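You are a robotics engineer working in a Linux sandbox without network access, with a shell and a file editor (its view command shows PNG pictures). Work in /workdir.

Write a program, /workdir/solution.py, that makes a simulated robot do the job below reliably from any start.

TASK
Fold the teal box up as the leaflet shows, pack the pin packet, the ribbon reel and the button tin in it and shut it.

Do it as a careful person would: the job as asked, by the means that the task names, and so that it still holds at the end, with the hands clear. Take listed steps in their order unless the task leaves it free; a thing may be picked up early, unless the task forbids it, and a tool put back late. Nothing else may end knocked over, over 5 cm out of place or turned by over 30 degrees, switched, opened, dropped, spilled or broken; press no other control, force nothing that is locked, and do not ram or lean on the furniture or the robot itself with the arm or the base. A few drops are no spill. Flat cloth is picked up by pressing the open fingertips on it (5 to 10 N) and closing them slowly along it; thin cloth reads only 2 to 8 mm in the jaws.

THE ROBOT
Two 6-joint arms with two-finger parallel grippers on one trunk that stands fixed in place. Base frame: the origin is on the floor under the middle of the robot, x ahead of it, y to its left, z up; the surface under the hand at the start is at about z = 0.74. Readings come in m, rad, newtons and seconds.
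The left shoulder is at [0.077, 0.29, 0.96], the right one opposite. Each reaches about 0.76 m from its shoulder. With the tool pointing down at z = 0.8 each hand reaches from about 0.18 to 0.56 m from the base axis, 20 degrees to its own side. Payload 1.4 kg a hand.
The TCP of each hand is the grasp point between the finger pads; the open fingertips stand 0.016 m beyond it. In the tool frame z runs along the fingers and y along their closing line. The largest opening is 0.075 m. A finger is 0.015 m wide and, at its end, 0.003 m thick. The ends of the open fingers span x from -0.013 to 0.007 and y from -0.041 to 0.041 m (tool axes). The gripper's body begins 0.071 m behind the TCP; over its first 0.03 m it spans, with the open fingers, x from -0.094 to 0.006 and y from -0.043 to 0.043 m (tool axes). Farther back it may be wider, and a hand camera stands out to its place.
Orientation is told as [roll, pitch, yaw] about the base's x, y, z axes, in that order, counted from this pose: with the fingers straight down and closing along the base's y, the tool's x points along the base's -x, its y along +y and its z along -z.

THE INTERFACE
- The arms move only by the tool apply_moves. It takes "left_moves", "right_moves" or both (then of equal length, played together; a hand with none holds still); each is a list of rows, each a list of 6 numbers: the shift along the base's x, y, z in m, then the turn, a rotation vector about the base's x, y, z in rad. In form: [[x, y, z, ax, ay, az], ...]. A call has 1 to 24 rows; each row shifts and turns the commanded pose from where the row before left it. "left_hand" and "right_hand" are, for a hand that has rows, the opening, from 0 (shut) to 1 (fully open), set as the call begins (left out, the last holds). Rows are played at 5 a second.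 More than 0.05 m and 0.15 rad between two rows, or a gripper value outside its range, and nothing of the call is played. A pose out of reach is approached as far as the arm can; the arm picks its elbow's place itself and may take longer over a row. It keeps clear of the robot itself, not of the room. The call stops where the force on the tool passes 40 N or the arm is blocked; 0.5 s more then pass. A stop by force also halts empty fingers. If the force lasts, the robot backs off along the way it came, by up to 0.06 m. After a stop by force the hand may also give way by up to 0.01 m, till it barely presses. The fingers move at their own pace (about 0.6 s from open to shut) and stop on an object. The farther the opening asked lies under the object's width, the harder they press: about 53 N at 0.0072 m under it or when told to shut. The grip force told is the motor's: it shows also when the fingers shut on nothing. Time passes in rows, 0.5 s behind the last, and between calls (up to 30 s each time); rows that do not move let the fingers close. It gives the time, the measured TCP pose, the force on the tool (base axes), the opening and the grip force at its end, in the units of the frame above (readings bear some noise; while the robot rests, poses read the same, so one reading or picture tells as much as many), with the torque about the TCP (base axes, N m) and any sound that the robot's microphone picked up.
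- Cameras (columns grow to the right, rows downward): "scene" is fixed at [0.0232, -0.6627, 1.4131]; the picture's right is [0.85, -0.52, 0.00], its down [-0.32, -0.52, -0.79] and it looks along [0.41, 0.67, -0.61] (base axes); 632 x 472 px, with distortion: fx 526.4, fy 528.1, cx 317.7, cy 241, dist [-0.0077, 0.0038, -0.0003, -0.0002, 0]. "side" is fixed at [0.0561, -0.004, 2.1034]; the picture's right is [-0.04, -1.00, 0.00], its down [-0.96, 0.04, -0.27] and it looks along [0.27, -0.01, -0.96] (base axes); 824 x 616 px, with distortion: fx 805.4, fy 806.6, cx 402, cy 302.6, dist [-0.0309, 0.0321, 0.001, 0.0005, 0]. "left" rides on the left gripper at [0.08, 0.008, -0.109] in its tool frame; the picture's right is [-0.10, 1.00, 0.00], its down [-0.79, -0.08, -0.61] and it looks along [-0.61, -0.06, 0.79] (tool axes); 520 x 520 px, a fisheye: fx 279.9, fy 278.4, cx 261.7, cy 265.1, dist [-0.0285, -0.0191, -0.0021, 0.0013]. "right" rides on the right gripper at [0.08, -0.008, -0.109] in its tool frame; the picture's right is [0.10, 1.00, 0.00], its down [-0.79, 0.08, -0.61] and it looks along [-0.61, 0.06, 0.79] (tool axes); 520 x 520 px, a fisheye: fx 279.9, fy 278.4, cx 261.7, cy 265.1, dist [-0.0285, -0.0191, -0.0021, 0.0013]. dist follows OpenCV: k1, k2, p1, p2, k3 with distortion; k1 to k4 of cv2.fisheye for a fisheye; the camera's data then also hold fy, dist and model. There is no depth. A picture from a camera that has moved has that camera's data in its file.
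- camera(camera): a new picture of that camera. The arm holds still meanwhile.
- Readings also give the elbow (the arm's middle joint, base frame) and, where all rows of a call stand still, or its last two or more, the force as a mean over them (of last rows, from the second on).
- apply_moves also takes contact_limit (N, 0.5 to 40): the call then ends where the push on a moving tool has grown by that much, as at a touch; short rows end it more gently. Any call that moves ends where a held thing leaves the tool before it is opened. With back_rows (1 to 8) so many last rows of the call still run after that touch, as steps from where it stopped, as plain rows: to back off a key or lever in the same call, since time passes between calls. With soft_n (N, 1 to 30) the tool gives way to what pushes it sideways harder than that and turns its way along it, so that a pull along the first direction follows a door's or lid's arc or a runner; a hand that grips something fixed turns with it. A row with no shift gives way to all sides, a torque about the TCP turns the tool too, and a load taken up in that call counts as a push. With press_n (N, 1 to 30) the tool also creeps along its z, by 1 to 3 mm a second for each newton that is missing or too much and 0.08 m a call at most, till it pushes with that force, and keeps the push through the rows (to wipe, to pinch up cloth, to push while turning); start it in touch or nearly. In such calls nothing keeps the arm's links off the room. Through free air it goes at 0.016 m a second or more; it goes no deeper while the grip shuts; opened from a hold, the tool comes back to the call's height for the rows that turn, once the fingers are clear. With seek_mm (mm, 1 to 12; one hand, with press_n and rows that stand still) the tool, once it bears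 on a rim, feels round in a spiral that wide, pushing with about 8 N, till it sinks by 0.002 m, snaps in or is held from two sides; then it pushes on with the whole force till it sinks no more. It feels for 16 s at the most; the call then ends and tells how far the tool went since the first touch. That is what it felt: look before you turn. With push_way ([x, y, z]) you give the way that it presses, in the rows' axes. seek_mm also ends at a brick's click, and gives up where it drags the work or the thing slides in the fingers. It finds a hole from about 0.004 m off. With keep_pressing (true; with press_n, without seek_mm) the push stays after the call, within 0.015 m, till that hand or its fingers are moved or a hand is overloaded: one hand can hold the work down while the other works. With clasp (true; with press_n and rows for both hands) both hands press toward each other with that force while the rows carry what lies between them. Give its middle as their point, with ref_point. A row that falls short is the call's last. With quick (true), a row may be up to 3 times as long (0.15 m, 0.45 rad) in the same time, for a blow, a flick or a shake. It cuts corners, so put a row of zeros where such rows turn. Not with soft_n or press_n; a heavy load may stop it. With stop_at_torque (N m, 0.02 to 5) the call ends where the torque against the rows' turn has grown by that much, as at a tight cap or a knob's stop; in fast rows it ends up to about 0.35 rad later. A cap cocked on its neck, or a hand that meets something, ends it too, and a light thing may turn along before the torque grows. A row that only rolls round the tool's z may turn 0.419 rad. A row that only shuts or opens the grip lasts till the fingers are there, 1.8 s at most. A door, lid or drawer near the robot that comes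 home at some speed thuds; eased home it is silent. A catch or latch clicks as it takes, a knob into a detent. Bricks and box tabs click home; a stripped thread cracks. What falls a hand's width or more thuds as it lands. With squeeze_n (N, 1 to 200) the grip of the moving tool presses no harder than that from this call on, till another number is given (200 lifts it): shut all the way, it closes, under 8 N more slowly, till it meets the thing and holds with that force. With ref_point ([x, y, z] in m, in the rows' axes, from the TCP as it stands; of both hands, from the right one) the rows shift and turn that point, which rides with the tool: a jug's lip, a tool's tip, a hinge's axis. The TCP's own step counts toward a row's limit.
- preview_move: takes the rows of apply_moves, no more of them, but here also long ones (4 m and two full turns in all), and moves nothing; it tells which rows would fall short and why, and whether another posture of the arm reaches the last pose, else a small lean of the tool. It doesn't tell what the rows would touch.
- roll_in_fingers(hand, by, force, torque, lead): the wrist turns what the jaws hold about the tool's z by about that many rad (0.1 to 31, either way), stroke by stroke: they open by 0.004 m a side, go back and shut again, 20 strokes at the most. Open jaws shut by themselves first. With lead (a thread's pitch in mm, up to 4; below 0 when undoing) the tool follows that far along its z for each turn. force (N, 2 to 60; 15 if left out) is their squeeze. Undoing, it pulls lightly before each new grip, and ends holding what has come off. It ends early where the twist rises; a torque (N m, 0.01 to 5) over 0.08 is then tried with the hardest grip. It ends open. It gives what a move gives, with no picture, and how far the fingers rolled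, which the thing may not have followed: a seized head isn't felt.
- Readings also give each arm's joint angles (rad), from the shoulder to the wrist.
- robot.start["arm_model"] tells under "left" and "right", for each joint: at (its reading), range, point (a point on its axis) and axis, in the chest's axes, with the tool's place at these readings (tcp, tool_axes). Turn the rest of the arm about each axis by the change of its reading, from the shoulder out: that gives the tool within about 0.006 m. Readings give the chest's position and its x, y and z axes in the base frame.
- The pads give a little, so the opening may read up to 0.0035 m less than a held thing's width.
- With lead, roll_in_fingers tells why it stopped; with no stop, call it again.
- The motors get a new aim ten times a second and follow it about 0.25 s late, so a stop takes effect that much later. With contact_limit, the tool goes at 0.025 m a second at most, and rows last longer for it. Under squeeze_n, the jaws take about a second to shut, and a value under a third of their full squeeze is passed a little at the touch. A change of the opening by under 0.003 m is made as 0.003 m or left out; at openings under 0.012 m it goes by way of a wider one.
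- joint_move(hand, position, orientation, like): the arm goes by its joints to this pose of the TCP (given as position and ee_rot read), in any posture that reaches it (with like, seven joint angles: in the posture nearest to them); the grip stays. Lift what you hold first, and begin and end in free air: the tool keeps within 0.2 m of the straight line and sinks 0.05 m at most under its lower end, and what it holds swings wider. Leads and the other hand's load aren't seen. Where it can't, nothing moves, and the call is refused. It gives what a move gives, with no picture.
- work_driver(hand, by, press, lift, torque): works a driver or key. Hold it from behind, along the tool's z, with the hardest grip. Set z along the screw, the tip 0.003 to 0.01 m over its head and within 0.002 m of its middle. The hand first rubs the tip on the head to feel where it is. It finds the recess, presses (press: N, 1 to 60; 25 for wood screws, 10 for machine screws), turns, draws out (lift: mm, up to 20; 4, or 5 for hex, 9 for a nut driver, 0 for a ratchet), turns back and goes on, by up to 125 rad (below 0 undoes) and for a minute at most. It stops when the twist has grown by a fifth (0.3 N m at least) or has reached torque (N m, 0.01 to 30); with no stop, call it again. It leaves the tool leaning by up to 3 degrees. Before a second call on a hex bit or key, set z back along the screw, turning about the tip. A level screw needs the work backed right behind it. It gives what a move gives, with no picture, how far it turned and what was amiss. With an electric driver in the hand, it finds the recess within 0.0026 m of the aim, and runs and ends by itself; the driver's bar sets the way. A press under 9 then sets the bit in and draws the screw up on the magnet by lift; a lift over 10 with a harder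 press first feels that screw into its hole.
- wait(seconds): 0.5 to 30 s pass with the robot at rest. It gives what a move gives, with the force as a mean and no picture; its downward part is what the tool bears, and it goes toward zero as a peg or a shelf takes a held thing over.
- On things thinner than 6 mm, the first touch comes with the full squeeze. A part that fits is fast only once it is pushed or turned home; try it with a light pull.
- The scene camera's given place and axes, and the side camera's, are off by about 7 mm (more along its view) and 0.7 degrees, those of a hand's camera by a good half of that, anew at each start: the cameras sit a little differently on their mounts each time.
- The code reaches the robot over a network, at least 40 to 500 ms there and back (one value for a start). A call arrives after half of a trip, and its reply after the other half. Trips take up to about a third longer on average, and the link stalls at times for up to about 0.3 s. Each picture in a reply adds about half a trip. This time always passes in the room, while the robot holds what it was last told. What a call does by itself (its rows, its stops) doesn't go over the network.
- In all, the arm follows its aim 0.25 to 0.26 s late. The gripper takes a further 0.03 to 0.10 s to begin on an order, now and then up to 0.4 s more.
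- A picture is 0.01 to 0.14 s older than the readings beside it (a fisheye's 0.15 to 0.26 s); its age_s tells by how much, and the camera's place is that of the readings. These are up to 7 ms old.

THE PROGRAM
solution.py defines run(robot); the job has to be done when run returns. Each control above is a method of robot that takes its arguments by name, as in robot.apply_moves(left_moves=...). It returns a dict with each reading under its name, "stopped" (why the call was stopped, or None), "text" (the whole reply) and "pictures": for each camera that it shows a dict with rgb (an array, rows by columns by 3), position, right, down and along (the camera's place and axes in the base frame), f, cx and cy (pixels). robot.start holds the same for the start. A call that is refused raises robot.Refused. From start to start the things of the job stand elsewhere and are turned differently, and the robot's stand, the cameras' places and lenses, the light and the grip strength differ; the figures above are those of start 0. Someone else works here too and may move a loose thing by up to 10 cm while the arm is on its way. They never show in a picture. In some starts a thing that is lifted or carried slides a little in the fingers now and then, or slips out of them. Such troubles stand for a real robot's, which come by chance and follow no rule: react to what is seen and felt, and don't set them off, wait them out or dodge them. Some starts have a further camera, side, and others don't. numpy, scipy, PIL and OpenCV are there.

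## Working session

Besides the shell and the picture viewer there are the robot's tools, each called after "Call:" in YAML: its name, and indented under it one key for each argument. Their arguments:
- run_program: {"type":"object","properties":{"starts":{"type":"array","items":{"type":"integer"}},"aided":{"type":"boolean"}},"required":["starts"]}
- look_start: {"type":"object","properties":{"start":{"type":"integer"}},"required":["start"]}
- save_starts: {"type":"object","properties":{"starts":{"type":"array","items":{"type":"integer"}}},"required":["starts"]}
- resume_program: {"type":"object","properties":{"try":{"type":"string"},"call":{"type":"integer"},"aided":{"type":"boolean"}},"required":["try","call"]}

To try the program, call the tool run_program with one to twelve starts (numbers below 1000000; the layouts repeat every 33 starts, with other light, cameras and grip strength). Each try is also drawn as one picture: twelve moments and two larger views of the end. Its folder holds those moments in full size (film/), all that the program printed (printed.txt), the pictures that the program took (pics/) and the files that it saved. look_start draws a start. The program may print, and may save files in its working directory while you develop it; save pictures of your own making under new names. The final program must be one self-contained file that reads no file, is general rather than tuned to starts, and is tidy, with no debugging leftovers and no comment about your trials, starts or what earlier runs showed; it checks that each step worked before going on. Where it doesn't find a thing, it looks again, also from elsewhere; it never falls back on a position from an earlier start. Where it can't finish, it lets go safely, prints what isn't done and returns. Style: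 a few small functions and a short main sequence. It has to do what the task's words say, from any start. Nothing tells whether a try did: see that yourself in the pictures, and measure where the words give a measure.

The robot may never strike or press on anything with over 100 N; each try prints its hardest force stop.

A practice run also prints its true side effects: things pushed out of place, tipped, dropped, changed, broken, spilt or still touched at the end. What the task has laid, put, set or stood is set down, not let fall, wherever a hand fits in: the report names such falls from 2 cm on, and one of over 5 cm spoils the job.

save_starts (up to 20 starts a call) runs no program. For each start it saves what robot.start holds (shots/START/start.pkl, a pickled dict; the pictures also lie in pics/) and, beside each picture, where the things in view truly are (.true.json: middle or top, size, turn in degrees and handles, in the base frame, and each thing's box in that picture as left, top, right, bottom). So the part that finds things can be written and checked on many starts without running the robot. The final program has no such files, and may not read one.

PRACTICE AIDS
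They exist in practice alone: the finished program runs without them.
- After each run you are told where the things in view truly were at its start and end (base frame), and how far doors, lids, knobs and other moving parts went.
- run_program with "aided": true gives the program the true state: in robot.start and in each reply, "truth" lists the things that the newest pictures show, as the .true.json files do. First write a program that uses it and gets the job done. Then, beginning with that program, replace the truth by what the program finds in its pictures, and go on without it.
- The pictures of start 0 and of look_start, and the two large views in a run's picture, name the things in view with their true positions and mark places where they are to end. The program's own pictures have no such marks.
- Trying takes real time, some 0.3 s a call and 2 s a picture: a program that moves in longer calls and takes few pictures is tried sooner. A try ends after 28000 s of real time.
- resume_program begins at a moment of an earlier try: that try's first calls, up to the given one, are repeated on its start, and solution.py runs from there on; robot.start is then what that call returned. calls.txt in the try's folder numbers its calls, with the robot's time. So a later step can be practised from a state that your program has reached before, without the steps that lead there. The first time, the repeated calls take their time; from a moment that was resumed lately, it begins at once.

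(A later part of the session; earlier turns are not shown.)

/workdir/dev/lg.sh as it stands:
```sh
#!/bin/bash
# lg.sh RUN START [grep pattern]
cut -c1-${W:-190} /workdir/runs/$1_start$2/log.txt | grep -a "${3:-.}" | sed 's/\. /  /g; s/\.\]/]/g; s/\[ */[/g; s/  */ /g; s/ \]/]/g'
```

```bash
cd /workdir; cat src/i_lid.py; cat dev/harness.py dev/x1.py dev/stub2.py
```

```text
# ---------------------------------------------------------------- back wall and lid

def wing_grip(box, back, push=0.0):
    """The hand that pinches the left wing, with the back wall at an angle."""
    frames, axes = box.bent({"back": back, "lid": 0, "left wing": 90}).panels(), box.frame()[:3, :3]
    _, along, normal = frames["lid"][:3, :3].T
    tool = hand_at(carry(frames["left wing"], 14 * Y) + 8.5 * along, axes @ spin(X, 0.4 * back - 8) @ -Z, -axes[:, 0])
    return pushing(tool, push * (normal - along))


def lift_by_wing(job):
    """Lift the lid off the table by a wing, till the back wall keeps it high enough for a finger to get under it."""
    steady(job)
    start = job.box.angles["back"]
    job.hover("right", raised(wing_grip(job.box, start)[0], 65), gap=OPEN)
    job.unsure = ["back", "lid", "left wing"]
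    job.move("right", wing_grip(job.box, start), gap=45, speed=12)
    if not 1 < job.grip("right", 0, 12, rest=4) < 6:
        raise Trouble("the wing is not between the fingers")
    job.move("right", *[wing_grip(job.box, back, 3) for back in np.linspace(start, 57, 7)[1:]])
    job.wait(5)
    job.move("right", *[wing_grip(job.box, back) for back in (55, 45, 36, 28)], speed=20)
    job.box = job.box.bent({"back": 23})
    job.grip("right", 35)
    job.move("right", drawn_back(job.arms["right"].goal(), 60))
    job.move("right", raised(job.arms["right"].goal(), 20), gap=OPEN, rest=1, free=True)


def corner(box, back, lid, roll, gap=OPEN, reach=100.0, off=0.0, tilt=21.0, push=0.0, along=0.0):
    """The hand astride the lid's end: the rear fingertip is on the lid, and roll swings the other round the flap.

    It pushes (N) against the lid's face, and along the lid toward its crease.
    """
    frame = box.bent({"back": back, "lid": lid}).panels()["lid"]
    rotation, rear = spin(X, roll) @ spin(Y, -tilt), TIP - gap / 2 * Y
    tool = frame @ hand_at(np.array([0, reach, -CARD / 2 - off]), rotation @ Z, rotation @ Y, rear)
    return pushing(tool, push * frame[:3, 2] - along * frame[:3, 1], rear)


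def raising_way(box):
    """From beyond the lid's end, round it and on till the back wall is up."""
    back, lid = box.angles["back"], box.angles["lid"]
    roll = np.clip(128 - back - lid, 20, 104)
    entry = corner(box, back, lid, roll, reach=112, off=18, tilt=24)[0]
    marks = [mark for mark in [(45, 4, 85, OPEN, 108), (65, 5, 68, OPEN, 106), (90, 6, 42, OPEN, 108)] if mark[2] < roll - 6]
    return ([drawn_back(entry, 55), entry] + [corner(box, *mark, push=1.5) for mark in marks]
            + [corner(box, 91, max(14, lid), 13, reach=107, push=2)])


def raise_lid(job):
    """Get astride the lid's end and bring the back wall up against the ears."""
    steady(job)
    job.choose("right", [()], lambda: raising_way(job.box))
    job.hover("right", raised(raising_way(job.box)[0], 45), gap=OPEN, over=130)
    way, job.unsure = raising_way(job.box), RAISED
    job.move("right", way[0], rest=1, free=True)
    job.move("right", *way[1:], speed=12, rest=1)


def set_back_wall(job):
    raise_lid(job)
    job.wait(6)
    job.box = job.box.bent({"back": 48, "lid": 2})
    job.move("right", *raising_way(job.box)[-2::-1], speed=20, rest=1)


def fold_back(job):
    for step, enough in ((lift_by_wing, 17), (set_back_wall, 36)):
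        if not job.repeat(lambda: step(job), lambda: job.box.angles["back"] > enough, 3):
            raise Trouble("the back wall does not come up")


def fold_lid(job):
    job.station = PACKING
    for name in WINGS:
        crease_up(job, name, 87, peak=164, hold=8)
    crease_up(job, "flap", 68, peak=123, hold=5)      # no farther: its spring keeps the lid shut
    fold_back(job)


def pinch_flap(job):
    """Stand the lid up and fold the flap in against it; tell the lid's angle."""
    raise_lid(job)
    lid = max(14, job.box.angles["lid"])
    job.box = job.box.bent({"back": 91, "lid": lid})
    job.look("right")
    job.unsure = RAISED
    for roll, gap, reach, push, along in ((14, 64, 103, 2, 1), (23, 57, 101, 2, 2), (31, 49, 100, 2, 4), (36, 41, 100, 2.5, 5.5),
                                          (36, 34, 100, 2.5, 5.5), (36, 34, 100, 2.5, 3.5)):
        job.move("right", corner(job.box, 91, lid, roll, max(gap, 39), reach, push=push, along=along), gap=gap, speed=10, slips=0)
    job.box = job.box.bent({"flap": 123})
    return lid


def tuck_in(job):
    """Bring the lid down with its flap pinched in, let the flap out against the front wall, and press it home."""
    lid = pinch_flap(job)
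    holding = job.arms["left"].where()
    job.move("left", holding, drawn_back(holding, 70), speed=25)
    job.park("left")
    job.move("right", *[corner(job.box, 90 + share, 79 + share * (lid - 79), 36, 39, tilt=21 * share, push=2.5, along=3 * share)
                        for share in (0.8, 0.6, 0.4, 0.2, 0)], speed=14, rest=1)
    job.insist("right", [(corner(job.box, 90, lid, roll, gap, tilt=0, push=2.5), gap)
                         for lid, roll, gap in ((79, 34, 39), (79, 24, 44), (80, 13, 51), (82, 3, 60))], most=3, slack=14)
    home = [corner(job.box, 90, 90, -6, 60, tilt=0, push=push) for push in (8, 18, 0)]
    job.move("right", *home[:2], speed=8, rest=3)
    if carry(job.arms["right"].where(), TIP)[2] > TABLE + 49:
        raise Trouble("the lid does not go home")
    job.box, job.shut_at = job.box.bent(SHUT), job.box.frame()
    job.move("right", home[2], raised(home[2][0], 160), gap=OPEN, speed=20, rest=1)
    job.lookout("right", 0)


def is_shut(job):
    """Whether the lid was felt to go home and is seen to have stayed there."""
    back, lid = job.box.angles["back"], job.box.angles["lid"]
    return (job.shut_at is not None and distance(job.shut_at, job.box.frame()) < 40 and not job.unsure
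            and back > 78 and lid > 80 and back + lid > 172)


def shut(job):
    """The back wall stands up only as long as the lid's crease is stiff, so there is no new try once that has given."""
    job.station = CLOSING
    fold_back(job)
    job.repeat(lambda: tuck_in(job), lambda: job.box.angles["lid"] > 40, 3)
    if not is_shut(job):
        raise Trouble("the lid does not stay shut")


# ---------------------------------------------------------------- packing

SLOTS = {PACKET: (36, 8), REEL: (-32, 38), TIN: (-30, -26)}
SETTING_WAYS = {PACKET: (-90, 90), REEL: (-90, -70, -110, 90, 45, 20), TIN: (-90, -70, -110, 90, 70)}
PAD = np.array([-2, 0, 8.0])      # the point of the tool that goes to the middle of a thing


def is_packed(job, name):
    """Whether a thing lies in the box, clear of where the wings and the flap come down."""
    x, y, _ = (local := inverse(job.box.frame()) @ job.goods[name])[:3, 3]
    half = np.abs(local[:2, :2]) @ SIZES[name] / 2 if name == PACKET else np.array(SIZES[name]) / 2
    return abs(x) + half[0] < 71 and -64 < y - half[1] and y + half[1] < 76


def spot_thing(job, hand, name, reach):
    """Find a thing anew in the last picture, near where it was."""
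    arm, middle = job.arms[hand], job.goods[name][:3, 3].copy()
    for _ in range(2):
        inside = job.box.holds(middle)
        middle[2] = TABLE + TALL / 2 + (CARD if inside else TRAY)
        score, place = see_thing(name, job.picture, arm.where() @ arm.mount, middle, reach)
        middle, reach = place[:3, 3].copy(), 16
        if inside == job.box.holds(middle):
            break
    if score > 0.5:
        job.found(name, place)
    return score > 0.5


def search_thing(job, name):
    """Look for a thing from high up, with one hand after the other."""
    for hand, index in [(hand, index) for hand in HANDS for index in range(len(LOOKOUTS[hand]))]:
        job.park(HANDS[hand == "left"])
        job.lookout(hand, index)
        job.look(hand)
        if spot_thing(job, hand, name, 330):
            return
    raise Trouble(f"the {name} is not to be seen")


def grip_round(middle, lean, toward, short):
    """The hand round a thing, leaning toward a heading, and so far short of the thing's middle."""
    way = spin(Z, toward) @ X
    return leaning(middle + 2 * Z + short * way, way, lean, PAD)


def taking_grip(job, name, lean, toward, short):
    if name == PACKET:
        toward += (heading(job.goods[name][:3, 0]) - toward + 90) % 180 - 90
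    return grip_round(job.goods[name][:3, 3], lean, toward, short)


def setting_grip(job, name, lean, toward, short):
    return grip_round(carry(job.box.frame(), np.r_[SLOTS[name], CARD + TALL / 2]), lean, toward + job.box.place[2], short)


def plan_carry(job, name, tried):
    """The hand that has the most room at a thing and at its slot, and how it stands at each; ways tried count less."""
    others = [np.r_[place[:3, 3], 12] for other, place in job.goods.items() if other != name]
    obstacles = np.r_[others, skin_points(job.box)]
    parked = {hand: job.arms[other].balls(job.arms[other].solve(PARKS[other])[0]) for hand, other in (HANDS, HANDS[::-1])}

    def ease(arm, grip):
        balls = np.concatenate([arm.balls(arm.solve(grip)[0]) + [0, 0, height, 0] for height in (0, 25, 50)])
        clear = min(clearance(balls, obstacles), (balls[:, 2] - balls[:, 3]).min() - TABLE + 6)
        room = arm.room([grip, raised(grip, 70)], parked[arm.name])
        return min(room, 10 * room, clear / 35, 0.16)

    plans, leans = [], (0, 7, 14, 21, 28, 35, 42, 47, 51, 53)
    for short in (0, SIZES[name][0] / 3 - 9):
        for hand, arm in job.arms.items():
            ways = heading(arm.base - job.goods[name][:3, 3]) + np.array([0, -25, 25, -50, 50, -80, 80, 180])
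            if name != PACKET and name in job.boxed:
                ways = job.box.place[2] + np.array([-90, 90])
            stretch = max(0, np.linalg.norm((job.goods[name][:3, 3] - arm.base)[:2]) - 480)
            takes = {take: ease(arm, taking_grip(job, name, *take)) - 0.0002 * stretch
                     - 0.025 * sum(1 + (take[0] == old[0]) for used, old, _ in tried if used == hand)
                     for take in product(leans, ways, [short])}
            puts = {put: ease(arm, setting_grip(job, name, *put)) for put in product(leans, SETTING_WAYS[name], [short])}
            plans += [(takes[take] + puts[put] - 0.001 * take[0] - 0.005 * abs(take[0] - put[0])
                       - 0.0004 * abs(abs(put[1]) - 90) - 0.03 * bool(short), hand, take, put)
                      for take in takes for put in puts if abs(take[0] - put[0]) < 38]
        if max(plans)[0] > 0.19:
            break
    merit, *plan = max(plans)
    if merit < -0.3:
        raise Trouble(f"the {name} is out of reach")
    return plan


def pick_up(job, name, hand, take):
    """Take a thing where it is seen from just above."""
    arm, width, before = job.arms[hand], SIZES[name][1], job.goods[name]
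    job.park(HANDS[hand == "left"])
    arm.error = job.bias.reshape(2, 6)[HANDS.index(hand)].copy()
    job.travel(hand, raised(taking_grip(job, name, *take), 85), over=100, gap=OPEN)
    job.shoot(hand)
    if not spot_thing(job, hand, name, 130):
        search_thing(job, name)
    if np.linalg.norm((job.goods[name] - before)[:2, 3]) > 25:
        raise Trouble(f"the {name} has moved")
    grip = taking_grip(job, name, *take)
    job.move(hand, raised(grip, 50), raised(grip, 26), gap=width + (14 if name in job.boxed else 22), rest=1, free=True)
    job.settle(hand)
    job.move(hand, grip, speed=8, rest=1)
    if (arm.where() - grip)[2, 3] > 13 or not width - 5 < job.grip(hand, 0, 20, rest=4) < width + 4:
        job.move(hand, raised(grip, 60), gap=width + 14, squeeze_n=200)
        raise Trouble(f"the {name} is not between the fingers")


def over_slot(job, name, hand, put, height):
    """Bring a held thing over its slot, look at the box once more, and tell the grip that sets it down."""
    for extra in (0, 70, 0, 0):
        before = job.box.frame()
        job.travel(hand, raised(setting_grip(job, name, *put), height + extra), over=70)
        if job.look(hand) and not extra and distance(before, job.box.frame()) < 25:
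            slot = setting_grip(job, name, *put)
            if job.room(hand, [slot]) > -0.02:
                return slot
    raise Trouble("the box is not where the hand can fill it")


def set_down(job, name, hand, grip, droop):
    """Lower a held thing till it stands, let go of it and see where it lies."""
    arm = job.arms[hand]
    try:
        if arm.gap > SIZES[name][1] - 6:
            job.travel(hand, raised(grip, 55 + droop))
            job.move(hand, raised(grip, 8 + droop), grip, pushing(raised(grip, -2), -(3 + droop / 4) * Z), speed=8, rest=1)
    finally:
        job.found(name, pose(carry(arm.where(), PAD), spin(Z, heading(arm.where()[:3, 1]) + 90)))
        arm.cargo = arm.cargo[:0]
        job.grip(hand, SIZES[name][1] + 7)
        job.move(hand, raised(arm.where(), 6), arm.in_reach(raised(arm.where(), 75)), speed=15)
        job.move(hand, arm.in_reach(raised(arm.goal(), 50)), gap=OPEN, rest=1, free=True)
        job.look(hand)
        for other in set(job.boxed) - {name}:
            spot_thing(job, hand, other, 20)
        if not spot_thing(job, hand, name, 150):
            search_thing(job, name)


def put_in(job, name, hand, take, put):
    """Carry a thing low over the wall into its slot; where that can't be done, it is put back."""
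    arm, droop = job.arms[hand], (SIZES[name][0] / 2 + take[2]) * sin(abs(take[0] - put[0]))
    pick_up(job, name, hand, take)
    grip, (length, width) = arm.goal(), SIZES[name]
    corners = np.array(list(product((-length, length), (-width, width), [-TALL]))) / 2
    arm.cargo = carry(inverse(grip) @ job.goods[name], corners)
    try:
        job.move(hand, raised(grip, 54 + droop), speed=12)
        grip = over_slot(job, name, hand, put, 57 + droop)
    finally:
        set_down(job, name, hand, grip, droop)


def pack(job):
    for name in list(SLOTS) * 2:
        tried = []
        for _ in range(5):
            if not is_packed(job, name):
                try:
                    if job.arms["left"].load.any():
                        job.let_go("left")
                    if distance(job.box.frame(), clear_of_tray(job, PACKING[0]).frame()) > 60:
                        bring(job, PACKING[0])
                    tried.append(plan_carry(job, name, tried))
                    put_in(job, name, *tried[-1])
                except Trouble as trouble:
                    job.note(trouble)
        if not is_packed(job, name):
            raise Trouble(f"the {name} could not be packed")
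from lib import *
import lib,time,traceback
T0=[0]
def log(*a):
    with open('log.txt','a') as f: print(*a,file=f)
def tr(job):
    pl,a,_=truth(job.reply);return f'{pl[:3] if pl is not None else "-"} {fmt(a)}'
class Spy2(Spy):
    def __getattr__(s,k):
        f=getattr(s.r,k)
        def g(**a):
            out=f(**a);s.n+=1;s.last=out
            for l in out['text'].split('\n'):
                if k!='camera' and not re.match(r'(t|left_[\w ]+|right_[\w ]+|chest \w+|truth|taken): ',l) and 'joints allow' not in l:
                    key=re.sub(r'[-\d.]+','',l)
                    if key not in s.seen or 'heard' in l or 'short' in l: log(f'[{s.n}]',l[:200])
                    s.seen.add(key)
            return out
        return g
_look,_play=Job.look,Rig.play
_see=lib.see_box;SC=[0]
def see_(*a):
    r=_see(*a);SC[0]=max(SC[0],r[0]);return r
lib.see_box=see_
def look_(job,hand,*a,**k):
    SC[0]=0;before=(job.box,list(job.unsure),job.bias.copy(),job.doubt.copy());ok=_look(job,hand,*a,**k);arm=job.arms[hand];pl,an,_=truth(job.robot.last)
    d='-' if pl is None else (job.box.place-pl[:3]+180)%360-180
    bad=' '.join(f'{SH[n]}{job.box.angles[n]:.0f}/{an[n]:.0f}' for n in an if abs(an[n]-job.box.angles[n])>3.5)
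    log(f'L{job.robot.n} t{job.reply["t"]:.0f} {hand[0]} s{SC[0]:.2f} {job.box.place.round()} d{d} {fmt(job.box.angles)}',('| '+bad) if bad else '')
    pickle.dump((hand,before,arm.joints,arm.mount,arm.error,job.box,pl,an),open(f'look{job.robot.n}.pkl','wb'))
    stage(job,f'job{job.robot.n}',False)
    return ok
def play_(job,hand,path,*a,**k):
    try: _play(job,hand,path,*a,**k)
    finally:
        arm=job.arms[hand];B=inverse(job.box.frame());fr=sys._getframe(1)
        while fr.f_code.co_name in('move','grip','play_','roll_up'): fr=fr.f_back
        if fr.f_code.co_name not in('travel','settle'): log(f'  m{job.robot.n} {fr.f_code.co_name} {hand[0]} tip{carry(B@arm.where(),TIP).round()} off{(carry(B@arm.where(),TIP)-carry(B@arm.goal(),TIP)).round()} g{arm.gap:.0f} f{(B[:3,:3]@np.array(job.reply[hand+"_wrist_force"])).round()} {tr(job)}')
import sys
Job.look=look_;Rig.play=play_;Job.note=lambda job,t:log('  TROUBLE',t)
def stage(job,tag,say=True):
    pickle.dump(({a:b for a,b in job.__dict__.items() if a not in('robot','reply','picture')},job.robot.n),open(f'{tag}.pkl','wb'))
    if say: log(f'mark {tag}: call {job.robot.n} t{job.reply["t"]:.0f}')
def begin(robot,run=None,tag=None,s='*'):
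    job=Job(Spy2(robot))
    if run:
        d,job.robot.n=pickle.load(open(sorted(glob.glob(f'/workdir/runs/{run:03d}_start{s}/{tag}.pkl'))[0],'rb'));job.__dict__.update(d);job.seen_from=None;job.unsure=d.get('unsure',())
        if 'goods' in d:
            for k,v in job.__dict__.pop('goods').items(): job.found(k,v)
    for a in job.arms.values(): a.__dict__.setdefault("holds",False);a.__dict__.setdefault("cargo",np.zeros((0,3)))
    job.__dict__.setdefault("station",None);job.__dict__.setdefault("cramped",False);job.__dict__.setdefault("shut_at",None)
    if job.tray is None and job.goods: job.tray=np.array([p[:2,3] for p in job.goods.values()])
    job.clicks=0;lib.RIGS.append(job);return job
def patch(job,run,s,n):
    "state at an old run's look, from the stage before it"
    hand,before,q,mount,err,box,pl,an=pickle.load(open(f'/workdir/runs/{run:03d}_start{s}/look{n}.pkl','rb'))
    job.box,job.bias,job.doubt=box,before[2],before[3];arm=job.arms[hand];arm.error=err;job.take_in(job.robot.start);arm.begin_at(arm.joints);job.robot.n=n;job.realign(hand);job.unsure=ROLLED;job.see(hand);return job
def full(robot):
    job=begin(robot)
    try:
        for f in STEPS.values():
            if not attempt(job,f,2): log('FAILED',f.__name__);print('FAILED',f.__name__);break
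            stage(job,f.__name__)
        for hand in HANDS: attempt(job,lambda job: job.park(hand),2)
    except Exception as e:
        log('FAILED',traceback.format_exc());print('FAILED',repr(e))
    print(f't{job.reply["t"]:.0f}',fmt(job.box.angles))
def go(job,*steps):
    try:
        for f in steps: f(job);stage(job,f.__name__)
    except Exception as e:
        log('FAILED',traceback.format_exc() if not isinstance(e,Trouble) else e);print('FAILED',repr(e))
    print(f't{job.reply["t"]:.0f}',fmt(job.box.angles))
import sys;sys.path.insert(0,'/workdir/dev')
from harness import *
def f(job):
    lid=14;job.unsure=RAISED
    for roll, gap, reach, push, along in ((14, 64, 103, 2, 1), (23, 57, 101, 2, 2), (31, 49, 100, 2, 4), (36, 41, 100, 2.5, 5.5),
                                          (36, 34, 100, 2.5, 5.5), (36, 34, 100, 2.5, 3.5)):
        job.move("right", corner(job.box, 91, lid, roll, max(gap, 39), reach, push=push, along=along), gap=gap, speed=10, slips=0)
    w=job.arms["left"].where();job.move("left",w,drawn_back(w,70),speed=25);job.park("left")
    for share in (0.8, 0.6, 0.4, 0.3,0.2,0.1, 0):
        job.move("right", corner(job.box, 90 + share, 79 + share * (lid - 79), 36, 39, tilt=21 * share, push=2.5, along=ALONG(share)), speed=14)
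    job.insist("right", [(corner(job.box, 90, lid, roll, gap, tilt=0, push=2.5), gap)
                         for lid, roll, gap in ((79, 34, 39), (79, 24, 44), (80, 13, 51), (82, 3, 60))], most=3, slack=14)
    home = [corner(job.box, 90, 90, -6, 60, tilt=0, push=push) for push in (8, 18, 0)]
    job.move("right", *home[:2], speed=8, rest=3)
    job.move("right", home[2], raised(home[2][0], 160), gap=OPEN, speed=20, rest=1)
ALONG=lambda s:2.5
def run(robot):
    go(begin(robot,87,'job564',142),f)
import sys;sys.path.insert(0,'/workdir/dev')
from harness import *
def run(robot):
    full(robot)
```

```bash
cd /workdir; cat src/d_box.py; cat dev/rf.py; python3 dev/rf.py 090 087 092 | cut -c1-260 | head -90
```

```text
# ---------------------------------------------------------------- the box

# The box's frame: the origin is under the middle of its bottom, y runs toward the lid, z up.
CARD = 2.7
MIDDLE = np.array([0, 65.0, 0])


def both_ways(half):
    return half + [(-x, y) for x, y in reversed(half)]


def blank_panels():
    """For each panel of the flat blank: its parent, a point of its crease, the way away from it, its outline."""
    panels = {
        "bottom": (None, (0, 0), (0, 1), both_ways([(81.5, -76.6), (81.5, 76.6)])),
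        "front": ("bottom", (0, -76.6), (0, -1), both_ways([(82.6, -119.7), (82.6, -76.6)])),
        "rim": ("front", (0, -119.7), (0, -1), both_ways([(78.6, -126.4), (78.8, -119.7)])),
        "inner": ("rim", (0, -126.4), (0, -1), both_ways([(27, -166.3), (29, -169), (61, -169), (63, -166.3),
                                                          (75.7, -166.3), (78.6, -126.4)])),
        "back": ("bottom", (0, 76.6), (0, 1), both_ways([(81.5, 76.6), (81.5, 119.7)])),
        "lid": ("back", (0, 119.7), (0, 1), both_ways([(77.1, 119.7), (77.1, 262.7)])),
        "flap": ("lid", (0, 262.7), (0, 1), both_ways([(72.7, 262.7), (60.5, 298.5)])),
    }
    for side, s in (("left", -1), ("right", 1)):
        for name, parent, (x, y), (dx, dy), outline in [
            ("side", "bottom", (81.5, 0), (1, 0), [(81.5, -73.2), (124.6, -73.2), (124.6, 73.2), (81.5, 73.2)]),
            ("front ear", side + " side", (103.5, -73.2), (0, -1),
             [(84.7, -73.2), (84.7, -127.3), (112, -127.3), (122.6, -107), (122.6, -73.2)]),
            ("back ear", side + " side", (103.5, 73.2), (0, 1),
             [(84.7, 73.2), (122.6, 73.2), (122.6, 104), (112.5, 124.5), (84.7, 124.5)]),
            ("wing", "lid", (77.1, 191.2), (1, 0),
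             [(77.1, 126), (86.5, 130), (97, 140), (104, 150), (112, 166.5), (112, 244), (77.1, 257.5)]),
        ]:
            panels[f"{side} {name}"] = (parent, (s * x, y), (s * dx, dy), [(s * u, v) for u, v in outline[::s]])
    return panels


PANELS = blank_panels()
HINGES = list(PANELS)[1:]
SIDES, WINGS = ("left side", "right side"), ("left wing", "right wing")
ROLLED, RAISED = ("front", "rim", "inner"), ("back", "lid", "flap")
LOCKED, SHUT = dict(zip(ROLLED, (89.4, 80.5, 98.5))), dict(zip(RAISED, (88, 92, 87)))


def crease(name):
    """A panel's own frame in the flat blank: x along its crease, y away from it, z to its inner face."""
    _, point, away, _ = PANELS[name]
    away = np.r_[away, 0.0]
    return pose(np.r_[point, CARD / 2], np.c_[np.cross(away, Z), away, Z])


CREASES = {name: crease(name) for name in PANELS}
JOINTS = {name: inverse(CREASES[PANELS[name][0]]) @ CREASES[name] for name in HINGES}
OUTLINES = {name: carry(inverse(CREASES[name]), np.c_[panel[3], [CARD / 2] * len(panel[3])])[:, :2]
            for name, panel in PANELS.items()}


class Box:
    """Where the box is believed to be, and how far each crease is folded."""

    def __init__(self, place, angles=None):
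        self.place = np.array(place, float)
        self.angles = dict(angles or dict.fromkeys(HINGES, 0.0))

    def frame(self):
        return pose([self.place[0], self.place[1], TABLE], spin(Z, self.place[2]))

    def bent(self, angles):
        return Box(self.place, {**self.angles, **angles})

    def moved(self, place):
        return Box(place, self.angles)

    def holds(self, point):
        x, y, _ = carry(inverse(self.frame()), point)
        return abs(x) < 80 and abs(y) < 72

    def panels(self):
        frames = {"bottom": self.frame() @ CREASES["bottom"]}
        for name in HINGES:
            frames[name] = frames[PANELS[name][0]] @ JOINTS[name] @ pose(rotation=spin(X, self.angles[name]))
        return frames

    def hinge(self, name):
        """The frame that a panel has when its own crease is flat."""
        return self.bent({name: 0.0}).panels()[name]


def centred(box, middle, yaw):
    """The box turned to yaw, with the middle of its blank at a point."""
    return box.moved(np.r_[(middle[:2] - (spin(Z, yaw) @ MIDDLE)[:2]), yaw])


def lineage(name):
    return [name] + lineage(PANELS[name][0]) if name else []
"rolls: rf.py RUN..."
import sys,re,glob
for run in sys.argv[1:]:
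  for d in sorted(glob.glob(f'/workdir/runs/{run}_start*')):
    seq=[];dd=''
    for l in open(d+'/log.txt',errors='ignore'):
        if l.startswith('mark fold_front'): break
        m=re.match(r'\s+m(\d+) (roll_front|insist) r tip\[(.*?)\] off\[(.*?)\] g(\d+) f\[(.*?)\] (\[.*?\]|-)(.*)',l)
        if m:
            a=dict(re.findall(r' (F|Rim|In|LF|RF)(-?\d+)',m[8]));t=[int(float(v)) for v in m[3].split()]
            seq.append((m[2],t,int(m[5]),[int(a.get(k,0)) for k in('F','Rim','In')],[int(float(v)) for v in m[6].split()],m[1]))
        if 'click' in l and seq: seq.append('*')
        if l.startswith('L'):
            if seq:
                idx=[i for i,s in enumerate(seq) if s!='*' and s[0]=='insist']
                tail=seq[idx[-1]:] if idx else []
                ok=seq[-1][3][0]>80
                print(d.split('start')[1],tail[0][5] if tail else '','OK' if ok else 'no',dd,*[s if s=='*' else f"{s[1][1]},{s[1][2]}g{s[2]}r{s[3][1]}f{s[4][1]},{s[4][2]}" for s in tail[1:-1]][:4]);seq=[]
            m=re.match(r'L(\d+) .*?\] d\[(.*?)\]',l)
            if m: dd='d'+','.join(str(round(float(v))) for v in m[2].split())
150 338 OK d-14,-7,-2 -68,23g8r71f-2,11 -75,23g8r72f9,10 -83,18g19r78f9,5 *
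154 280 OK d5,5,0 -66,24g9r71f-2,11 -73,24g9r73f8,11 * -95,16g19r81f7,4
168 365 no d10,6,2 -72,26g9r69f-4,14 -78,26g9r70f6,15 -85,19g20r71f8,6 -89,3g19r70f6,6
168 390 no d11,6,2 -71,24g8r69f-3,12 -77,24g8r70f8,11 -86,18g20r70f9,5 -87,5g20r70f7,7
168 413 no d11,8,1 -72,23g8r69f-2,13 -77,23g8r70f9,10 -84,19g19r70f9,6 -93,4g19r70f6,6
168 449 OK d11,6,3 -72,22g8r68f-1,10 -79,22g8r69f8,9 -88,17g20r75f9,4 -91,3g20r78f8,7
169 331 OK d8,-1,0 -69,24g9r70f-1,9 -75,24g9r70f8,10 -84,18g19r77f9,4 *
171 304 OK d11,2,1
171 326 no d10,1,1 -71,26g9r68f-2,11 -78,25g9r70f8,9 -85,23g20r71f10,7 -86,3g19r71f8,7
171 353 OK d11,4,1 -71,25g8r64f-1,9 -78,25g8r64f9,10 -90,20g20r74f9,6 -95,3g20r79f7,8
182 277 no d10,3,0 -68,26g14r79f-3,15 -74,26g13r79f6,12 -85,22g20r81f10,8 -83,11g20r81f11,12
182 303 OK d11,5,0 -72,23g9r72f-3,10 -78,23g9r72f7,8 * -84,19g19r82f8,4
185 281 OK d3,4,0 -71,23g9r72f-3,9 -78,24g9r72f8,8 * -86,20g19r81f8,6
188 304 OK d1,-3,0 -69,24g9r71f-2,13 -76,24g9r72f8,12 -85,19g19r79f9,6 *
189 279 OK d0,-1,0 -68,21g9r70f-2,10 -75,21g8r71f8,9 -84,17g19r77f8,5 -87,3g19r80f7,9
191 298 OK d11,5,0 -67,24g9r70f-2,12 -73,24g8r72f8,12 * -95,15g19r82f7,4
133 286 OK d4,-1,0 -71,24g8r69f-2,13 -77,24g8r70f8,11 -97,16g19r77f6,2 -99,4g19r78f5,8
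137 283 OK d2,-3,0 -72,21g8r70f-4,12 -78,21g8r71f6,11 -95,14g19r79f6,3 *
139 301 no d1,3,0 -72,27g9r69f-3,14 -79,27g9r70f7,11 -86,20g19r71f8,7 -88,3g19r70f8,11
139 324 OK d2,3,0 -73,21g8r71f-2,10 -79,22g9r71f8,10 -88,17g19r76f9,6 -90,4g19r78f8,5
140 346 OK d19,8,3 -72,25g8r68f-3,12 -77,25g8r69f8,10 -85,22g19r72f9,7 *
141 304 OK d-6,1,-1 -71,23g9r69f-3,8 -78,24g8r70f8,9 -107,16g19r80f3,4 *
142 285 OK d11,4,1 -72,19g9r70f-2,11 -77,19g9r70f9,10 -88,17g19r74f8,4 -90,4g19r76f8,7
143 319 OK d-22,-2,0
143 349 no d-19,-7,-3 -68,26g13r78f-3,14 -75,25g13r79f7,11 -82,24g19r82f9,9 -81,17g20r82f11,15
143 373 OK d-18,-6,-2 -70,24g11r71f-4,13 -77,24g10r71f5,13 -83,21g20r73f9,7 -88,5g20r73f7,7
143 427 OK d-18,-7,-2 -71,24g8r69f-1,12 -78,23g8r70f6,11 * -96,15g19r83f7,3
145 271 no d2,-4,-1 -70,26g8r69f-2,13 -77,26g8r70f7,13 -85,20g19r71f8,6 -87,3g19r70f8,8
145 296 OK d2,-1,-1 -71,24g8r67f-2,15 -77,24g8r67f9,12 -87,18g19r76f9,6 -94,3g19r79f7,9
146 301 no d-9,-1,-1 -63,23g12r72f-2,9 -71,23g9r70f8,8 -78,22g20r70f9,7 -89,3g20r70f8,10
146 322 OK d-8,2,-1 -69,23g9r68f-1,8 -76,23g9r69f9,9 -95,18g19r78f6,3 *
147 310 no d2,4,0 -69,26g10r69f-4,15 -77,26g9r70f7,12 -84,20g19r70f8,7 -88,4g19r70f6,8
147 333 no d3,3,0 -72,25g9r68f-2,14 -78,25g9r69f8,13 -86,20g19r70f10,8 -93,3g19r70f6,7
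147 357 OK d4,3,0 -72,24g9r67f-2,13 -78,24g9r67f7,11 -96,15g19r77f6,4 -100,4g19r79f6,10
151 310 no d7,6,1 -70,25g9r69f-3,15 -75,25g9r70f7,13 -83,18g19r70f8,6 -84,5g19r70f9,6
151 335 OK d7,8,1 -70,23g9r70f-2,15 -75,23g9r70f9,11 -86,17g19r76f9,5 -93,4g19r80f7,8
157 286 OK d-1,0,0 -69,24g11r70f-3,9 -78,24g9r72f8,9 -85,22g19r77f7,6 *
227 493 OK d-30,-14,-4 -72,26g8r69f-2,10 -80,26g8r70f7,10 -85,23g20r71f8,7 -86,7g20r71f9,7
227 555 no d-30,-14,-4 -68,21g8r70f-2,7 -75,21g8r70f8,8 -82,20g19r70f9,6 -84,6g19r70f7,6
227 582 OK d-30,-16,-3 -71,22g8r65f-2,10 -79,22g8r66f6,7 -86,19g20r74f8,4 -89,2g20r77f7,6
229 294 OK d-8,-4,-1 -68,19g8r72f-3,6 -77,19g8r73f8,6 -95,17g19r79f6,2 *
237 435 no d10,3,1 -68,25g12r73f-2,12 -74,25g12r74f7,12 -78,24g20r75f10,9 -87,4g19r74f8,9
237 456 OK d11,2,1 -70,23g9r70f-2,9 -76,23g8r71f9,9 * -89,18g20r82f7,4
238 265 no d3,3,-1 -72,24g9r68f-2,14 -78,24g9r69f7,14 -87,17g19r70f8,6 -89,3g19r70f7,7
238 289 OK d4,6,-1 -72,23g8r66f-2,14 -79,23g8r66f7,10 -87,18g20r74f9,5 -90,3g20r77f8,7
239 303 OK d20,4,2 -72,20g8r70f-2,12 -77,20g8r70f9,8 -88,17g20r74f9,4 -90,5g20r78f8,7
240 387 OK d-7,0,-1
240 431 OK d-6,-1,-1 -69,25g10r69f-4,11 -77,25g9r71f8,10 -88,18g19r78f7,4 *
241 318 OK d11,4,1 -72,26g9r69f-3,13 -78,27g8r70f7,12 * -85,20g19r81f8,7
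242 311 OK d-21,-5,-1 -67,22g8r69f-1,11 -74,22g8r70f10,9 -91,16g20r76f7,4 -93,3g20r78f6,6
```

```bash
cd /workdir; C=170 dev/lp.sh 090 168 345 420 | cut -c1-200; ls runs/090_start168/*.pkl | grep -E 'job3[3-9]'; cat dev/lp.sh
```

```text
 m345 stroke r [-17 -85 61] [-1 0 -0] g75 f[-0 1 -2] [355 -351 -21]
L346 t790 r s0.74 [365 -346 -19] d[9.9 5.2 1.7] |
L349 t806 r s0.87 [365 -345 -19] d[10.3 6.2 1.8] |
 m350 roll_front r [-1 -82 57] [-1 0 0] g75 f[-0 -1 1] [355 -351 -21]
 m351 roll_front r [1 -82 26] [1 -0 0] g75 f[0 -0 1] [355 -351 -21]
 m352 insist r [2 -71 25] [2 -7 -0] g75 f[-0 -3 3] [355 -351 -21]
 m353 insist r [2 -61 32] [2 -7 1] g75 f[-0 -4 2] [355 -351 -21]
 m354 insist r [2 -53 36] [2 -8 3] g75 f[-1 -5 3] [355 -351 -21]
 m355 insist r [2 -38 38] [2 1 5] g75 f[1 -3 2] [355 -351 -21]
 m356 insist r [-2 -52 52] [-2 -3 -10] g75 f[-1 -3 3] [355 -351 -21]
 m357 insist r [-2 -57 50] [-2 -2 -9] g62 f[-0 -3 0] [355 -351 -21]
 m358 insist r [-1 -60 49] [-1 -2 -5] g50 f[1 -7 0] [355 -351 -21]
 m359 insist r [-1 -59 46] [-1 0 1] g37 f[1 -4 -1] [355 -351 -21]
 m360 insist r [0 -60 38] [0 -1 -2] g32 f[1 -3 0] [355 -351 -21]
 m361 insist r [0 -61 30] [0 -2 -4] g30 f[1 -3 0] [355 -351 -21]
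 m362 insist r [0 -63 27] [0 -1 -1] g26 f[-1 -3 1] [355 -351 -21]
[363] stopped in row 4 (right hand): the held thing left the tool; the commanded pose is now the measured one
 m364 take_stop l [-0 277 3] [-3 0 -5] g75 f[-0 0 10] [355 -351 -21]
 m365 play r [-0 -66 26] [-0 -1 3] g20 f[-0 -5 6] [355 -351 -21]
 m365 insist r [-0 -66 26] [-0 -1 3] g20 f[-0 -5 6] [355 -351 -21]
 m366 roll_front r [0 -72 26] [0 1 7] g9 f[1 -4 14] [356 -351 -21]
 m367 roll_front r [-0 -78 26] [-0 -5 7] g9 f[3 6 15] [355 -351 -21]
 m368 roll_front r [-1 -85 19] [-1 -7 0] g20 f[-1 8 6] [354 -353 -21]
 m369 roll_front r [-5 -89 3] [-5 -11 -14] g19 f[-0 6 6] [351 -357 -21]
 m370 roll_front r [-5 -71 17] [-5 2 -3] g30 f[-0 -3 -1] [351 -357 -21]
 m371 roll_front r [-5 -65 20] [-5 0 -2] g75 f[0 -1 -1] [351 -357 -21]
 m372 roll_front r [1 -63 95] [1 2 0] g75 f[1 -0 -1] [351 -357 -21]
L373 t842 r s0.91 [362 -351 -19] d[11.4 6.2 1.8] 
 m374 roll_front r [-2 -73 52] [-2 1 -2] g75 f[0 0 0] [351 -357 -21]
 m377 roll_front r [-5 -74 22] [-5 -1 -2] g75 f[-1 -0 -1] [351 -357 -21]
 m378 insist r [-5 -59 26] [-5 -1 -3] g75 f[1 -2 -1] [351 -357 -21]
 m379 insist r [-4 -51 29] [-4 -1 -3] g75 f[-1 -2 -1] [351 -357 -21]
 m380 insist r [-4 -44 32] [-4 -1 -2] g75 f[-1 -3 0] [351 -357 -21]
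 m381 insist r [-3 -40 33] [-3 -1 -0] g75 f[-1 -2 -0] [351 -357 -21]
 m382 insist r [-4 -51 62] [-4 -2 -1] g75 f[-2 -4 1] [352 -357 -20]
 m383 insist r [-2 -56 59] [-2 -2 0] g63 f[-3 -2 1] [353 -357 -20]
 m384 insist r [-1 -59 54] [-1 -0 -0] g51 f[0 -7 0] [355 -357 -20]
 m385 insist r [2 -58 38] [2 1 -0] g31 f[0 -3 -0] [356 -356 -20]
 m386 insist r [2 -61 31] [2 -1 -4] g30 f[-2 -1 2] [356 -356 -20]
 m387 insist r [3 -62 27] [3 -0 -2] g27 f[0 -3 4] [357 -356 -20]
 m389 take_stop l [1 283 3] [-2 1 -5] g75 f[-1 -1 10] [357 -356 -20]
 m390 play r [2 -64 25] [2 1 2] g20 f[-0 -4 4] [357 -356 -20]
 m390 insist r [2 -64 25] [2 1 2] g20 f[-0 -4 4] [357 -356 -20]
 m391 roll_front r [2 -71 24] [2 3 5] g8 f[-1 -3 12] [357 -356 -20]
 m392 roll_front r [2 -77 24] [2 -3 5] g8 f[0 8 11] [357 -356 -20]
 m393 roll_front r [1 -86 18] [1 -8 -1] g20 f[-1 9 5] [354 -360 -20]
 m394 roll_front r [-1 -87 5] [-1 -9 -12] g20 f[1 7 7] [353 -361 -20]
 m395 roll_front r [-8 -70 16] [-8 3 -4] g30 f[0 0 -1] [353 -361 -20]
 m396 roll_front r [-9 -61 18] [-9 4 -4] g75 f[-1 -0 -1] [353 -361 -20]
 m397 roll_front r [0 -61 95] [0 5 -0] g75 f[0 -2 -0] [353 -361 -20]
L398 t882 r s0.92 [364 -353 -19] d[10.8 7.9 1.3] 
 m399 roll_front r [-3 -74 53] [-3 1 -1] g75 f[0 1 1] [353 -361 -20]
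 m402 roll_front r [-5 -74 23] [-5 1 -1] g75 f[0 0 0] [353 -361 -20]
 m403 insist r [-4 -60 26] [-4 -1 -3] g75 f[2 -2 -0] [353 -361 -20]
 m404 insist r [-4 -50 29] [-4 1 -3] g75 f[0 -2 -1] [353 -361 -20]
 m405 insist r [-3 -43 32] [-3 -0 -1] g75 f[0 -2 -1] [353 -361 -20]
 m406 insist r [-3 -40 32] [-3 -1 -1] g75 f[-2 -3 0] [353 -361 -20]
 m407 insist r [-4 -51 62] [-4 -2 -1] g75 f[-2 -3 1] [354 -361 -20]
 m408 insist r [-1 -57 57] [-1 -2 -2] g62 f[-3 -3 0] [356 -361 -20]
 m409 insist r [-0 -59 53] [-0 -1 -1] g50 f[1 -8 1] [357 -360 -19]
 m410 insist r [2 -58 36] [2 2 -1] g32 f[1 -3 -0] [359 -360 -19]
 m411 insist r [3 -61 31] [3 -1 -3] g32 f[-2 -1 2] [359 -360 -19]
 m412 insist r [2 -61 27] [2 0 -1] g27 f[1 -3 5] [359 -360 -19]
 m413 insist r [3 -65 23] [3 -0 0] g20 f[-0 -3 5] [359 -360 -19]
 m414 roll_front r [3 -72 23] [3 2 4] g8 f[0 -2 13] [359 -359 -19]
 m415 roll_front r [2 -77 23] [2 -3 4] g8 f[1 9 10] [359 -359 -19]
 m416 roll_front r [2 -84 19] [2 -6 0] g19 f[-1 9 6] [358 -362 -19]
 m417 roll_front r [-4 -93 4] [-4 -15 -13] g19 f[-0 6 6] [351 -370 -20]
 m418 roll_front r [-5 -74 15] [-5 -1 -5] g30 f[0 -0 -2] [350 -370 -20]
 m419 roll_front r [-7 -68 18] [-7 -2 -4] g75 f[1 -2 -1] [350 -370 -20]
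 m420 roll_front r [1 -65 96] [1 0 1] g75 f[-0 -1 -0] [351 -370 -20]
runs/090_start168/job337.pkl
runs/090_start168/job346.pkl
runs/090_start168/job349.pkl
runs/090_start168/job373.pkl
runs/090_start168/job398.pkl
#!/bin/bash
# lp.sh RUN START FROM TO: compact log of the late steps
W=260 /workdir/dev/lg.sh $1 $2 | awk -v a=$3 -v b=$4 '{n=$1; gsub(/[^0-9]/,"",n); if (n=="") n=m; m=n; if (n+0>=a && n+0<=b) print}' | grep -av "${5:-zzz}" | sed -E 's/ (F|Rim|In|LS|RS|LF|RF|LB|RB)-?[0-9]+(\/[0-9]+)?//g; s/ [LR]W(8[6-9]|9[0-9])\b(\/[0-9]+)?//g; s/ tip/ /; s/ off/ /' | cut -c1-${C:-135}
```

```bash
cd /workdir; ls runs/091_start229 | head; sed -n 1,40p runs/091_start229/printed.txt; wc -l runs/091_start229/calls.txt; sed -n 270,330p runs/091_start229/calls.txt | cut -c1-220
```

```text
calls.txt
film
film.png
pics
printed.txt
solution.py
trying again: the outer finger has missed the edge
trying again: the outer finger has missed the edge
trying again: the front wall does not stay rolled in
trying again: a finger has come down on something
trying again: the box has moved
trying again: the box has moved
trying again: the box has moved
trying again: the box has moved
trying again: a finger has come down on something
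trying again: the box has moved
trying again: the box has moved
trying again: the box has moved
trying again: a finger has come down on something
trying again: a finger has come down on something
trying again: the front wall does not stay rolled in
Not done: locking the front wall, folding the back wall and the lid, packing, shutting the box
884 runs/091_start229/calls.txt
270 570.5 s apply_moves
271 573.0 s apply_moves
272 575.6 s wait
273 577.4 s apply_moves
274 578.8 s apply_moves
275 578.9 s camera
276 587.2 s apply_moves
277 588.2 s apply_moves
278 588.2 s camera
279 590.5 s apply_moves
280 591.9 s apply_moves
281 593.3 s apply_moves
282 594.5 s apply_moves
283 595.7 s apply_moves
284 596.7 s apply_moves
285 600.5 s apply_moves
286 601.5 s apply_moves
287 602.5 s apply_moves
288 604.7 s apply_moves
289 606.3 s apply_moves
290 607.5 s apply_moves
291 608.5 s apply_moves
292 609.9 s apply_moves
293 611.7 s apply_moves
294 613.1 s apply_moves
295 614.0 s apply_moves
296 615.7 s apply_moves
297 616.9 s apply_moves
298 618.2 s apply_moves
299 620.0 s apply_moves
300 620.1 s camera
301 624.6 s apply_moves
302 626.0 s apply_moves
303 627.4 s apply_moves
304 628.6 s apply_moves
305 629.6 s apply_moves
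306 630.6 s apply_moves
307 634.4 s apply_moves
308 635.4 s apply_moves
309 636.4 s apply_moves
310 639.6 s apply_moves
311 640.8 s apply_moves
312 641.8 s apply_moves
313 643.2 s apply_moves
314 645.5 s apply_moves
315 646.9 s apply_moves
316 647.8 s apply_moves
317 649.4 s apply_moves
318 650.8 s apply_moves
319 652.1 s apply_moves
320 653.9 s apply_moves
321 654.0 s camera
322 658.5 s apply_moves
323 659.9 s apply_moves
324 661.3 s apply_moves
325 662.5 s apply_moves
326 663.4 s apply_moves
327 664.4 s apply_moves
328 668.2 s apply_moves
329 669.2 s apply_moves
330 670.2 s apply_moves
```

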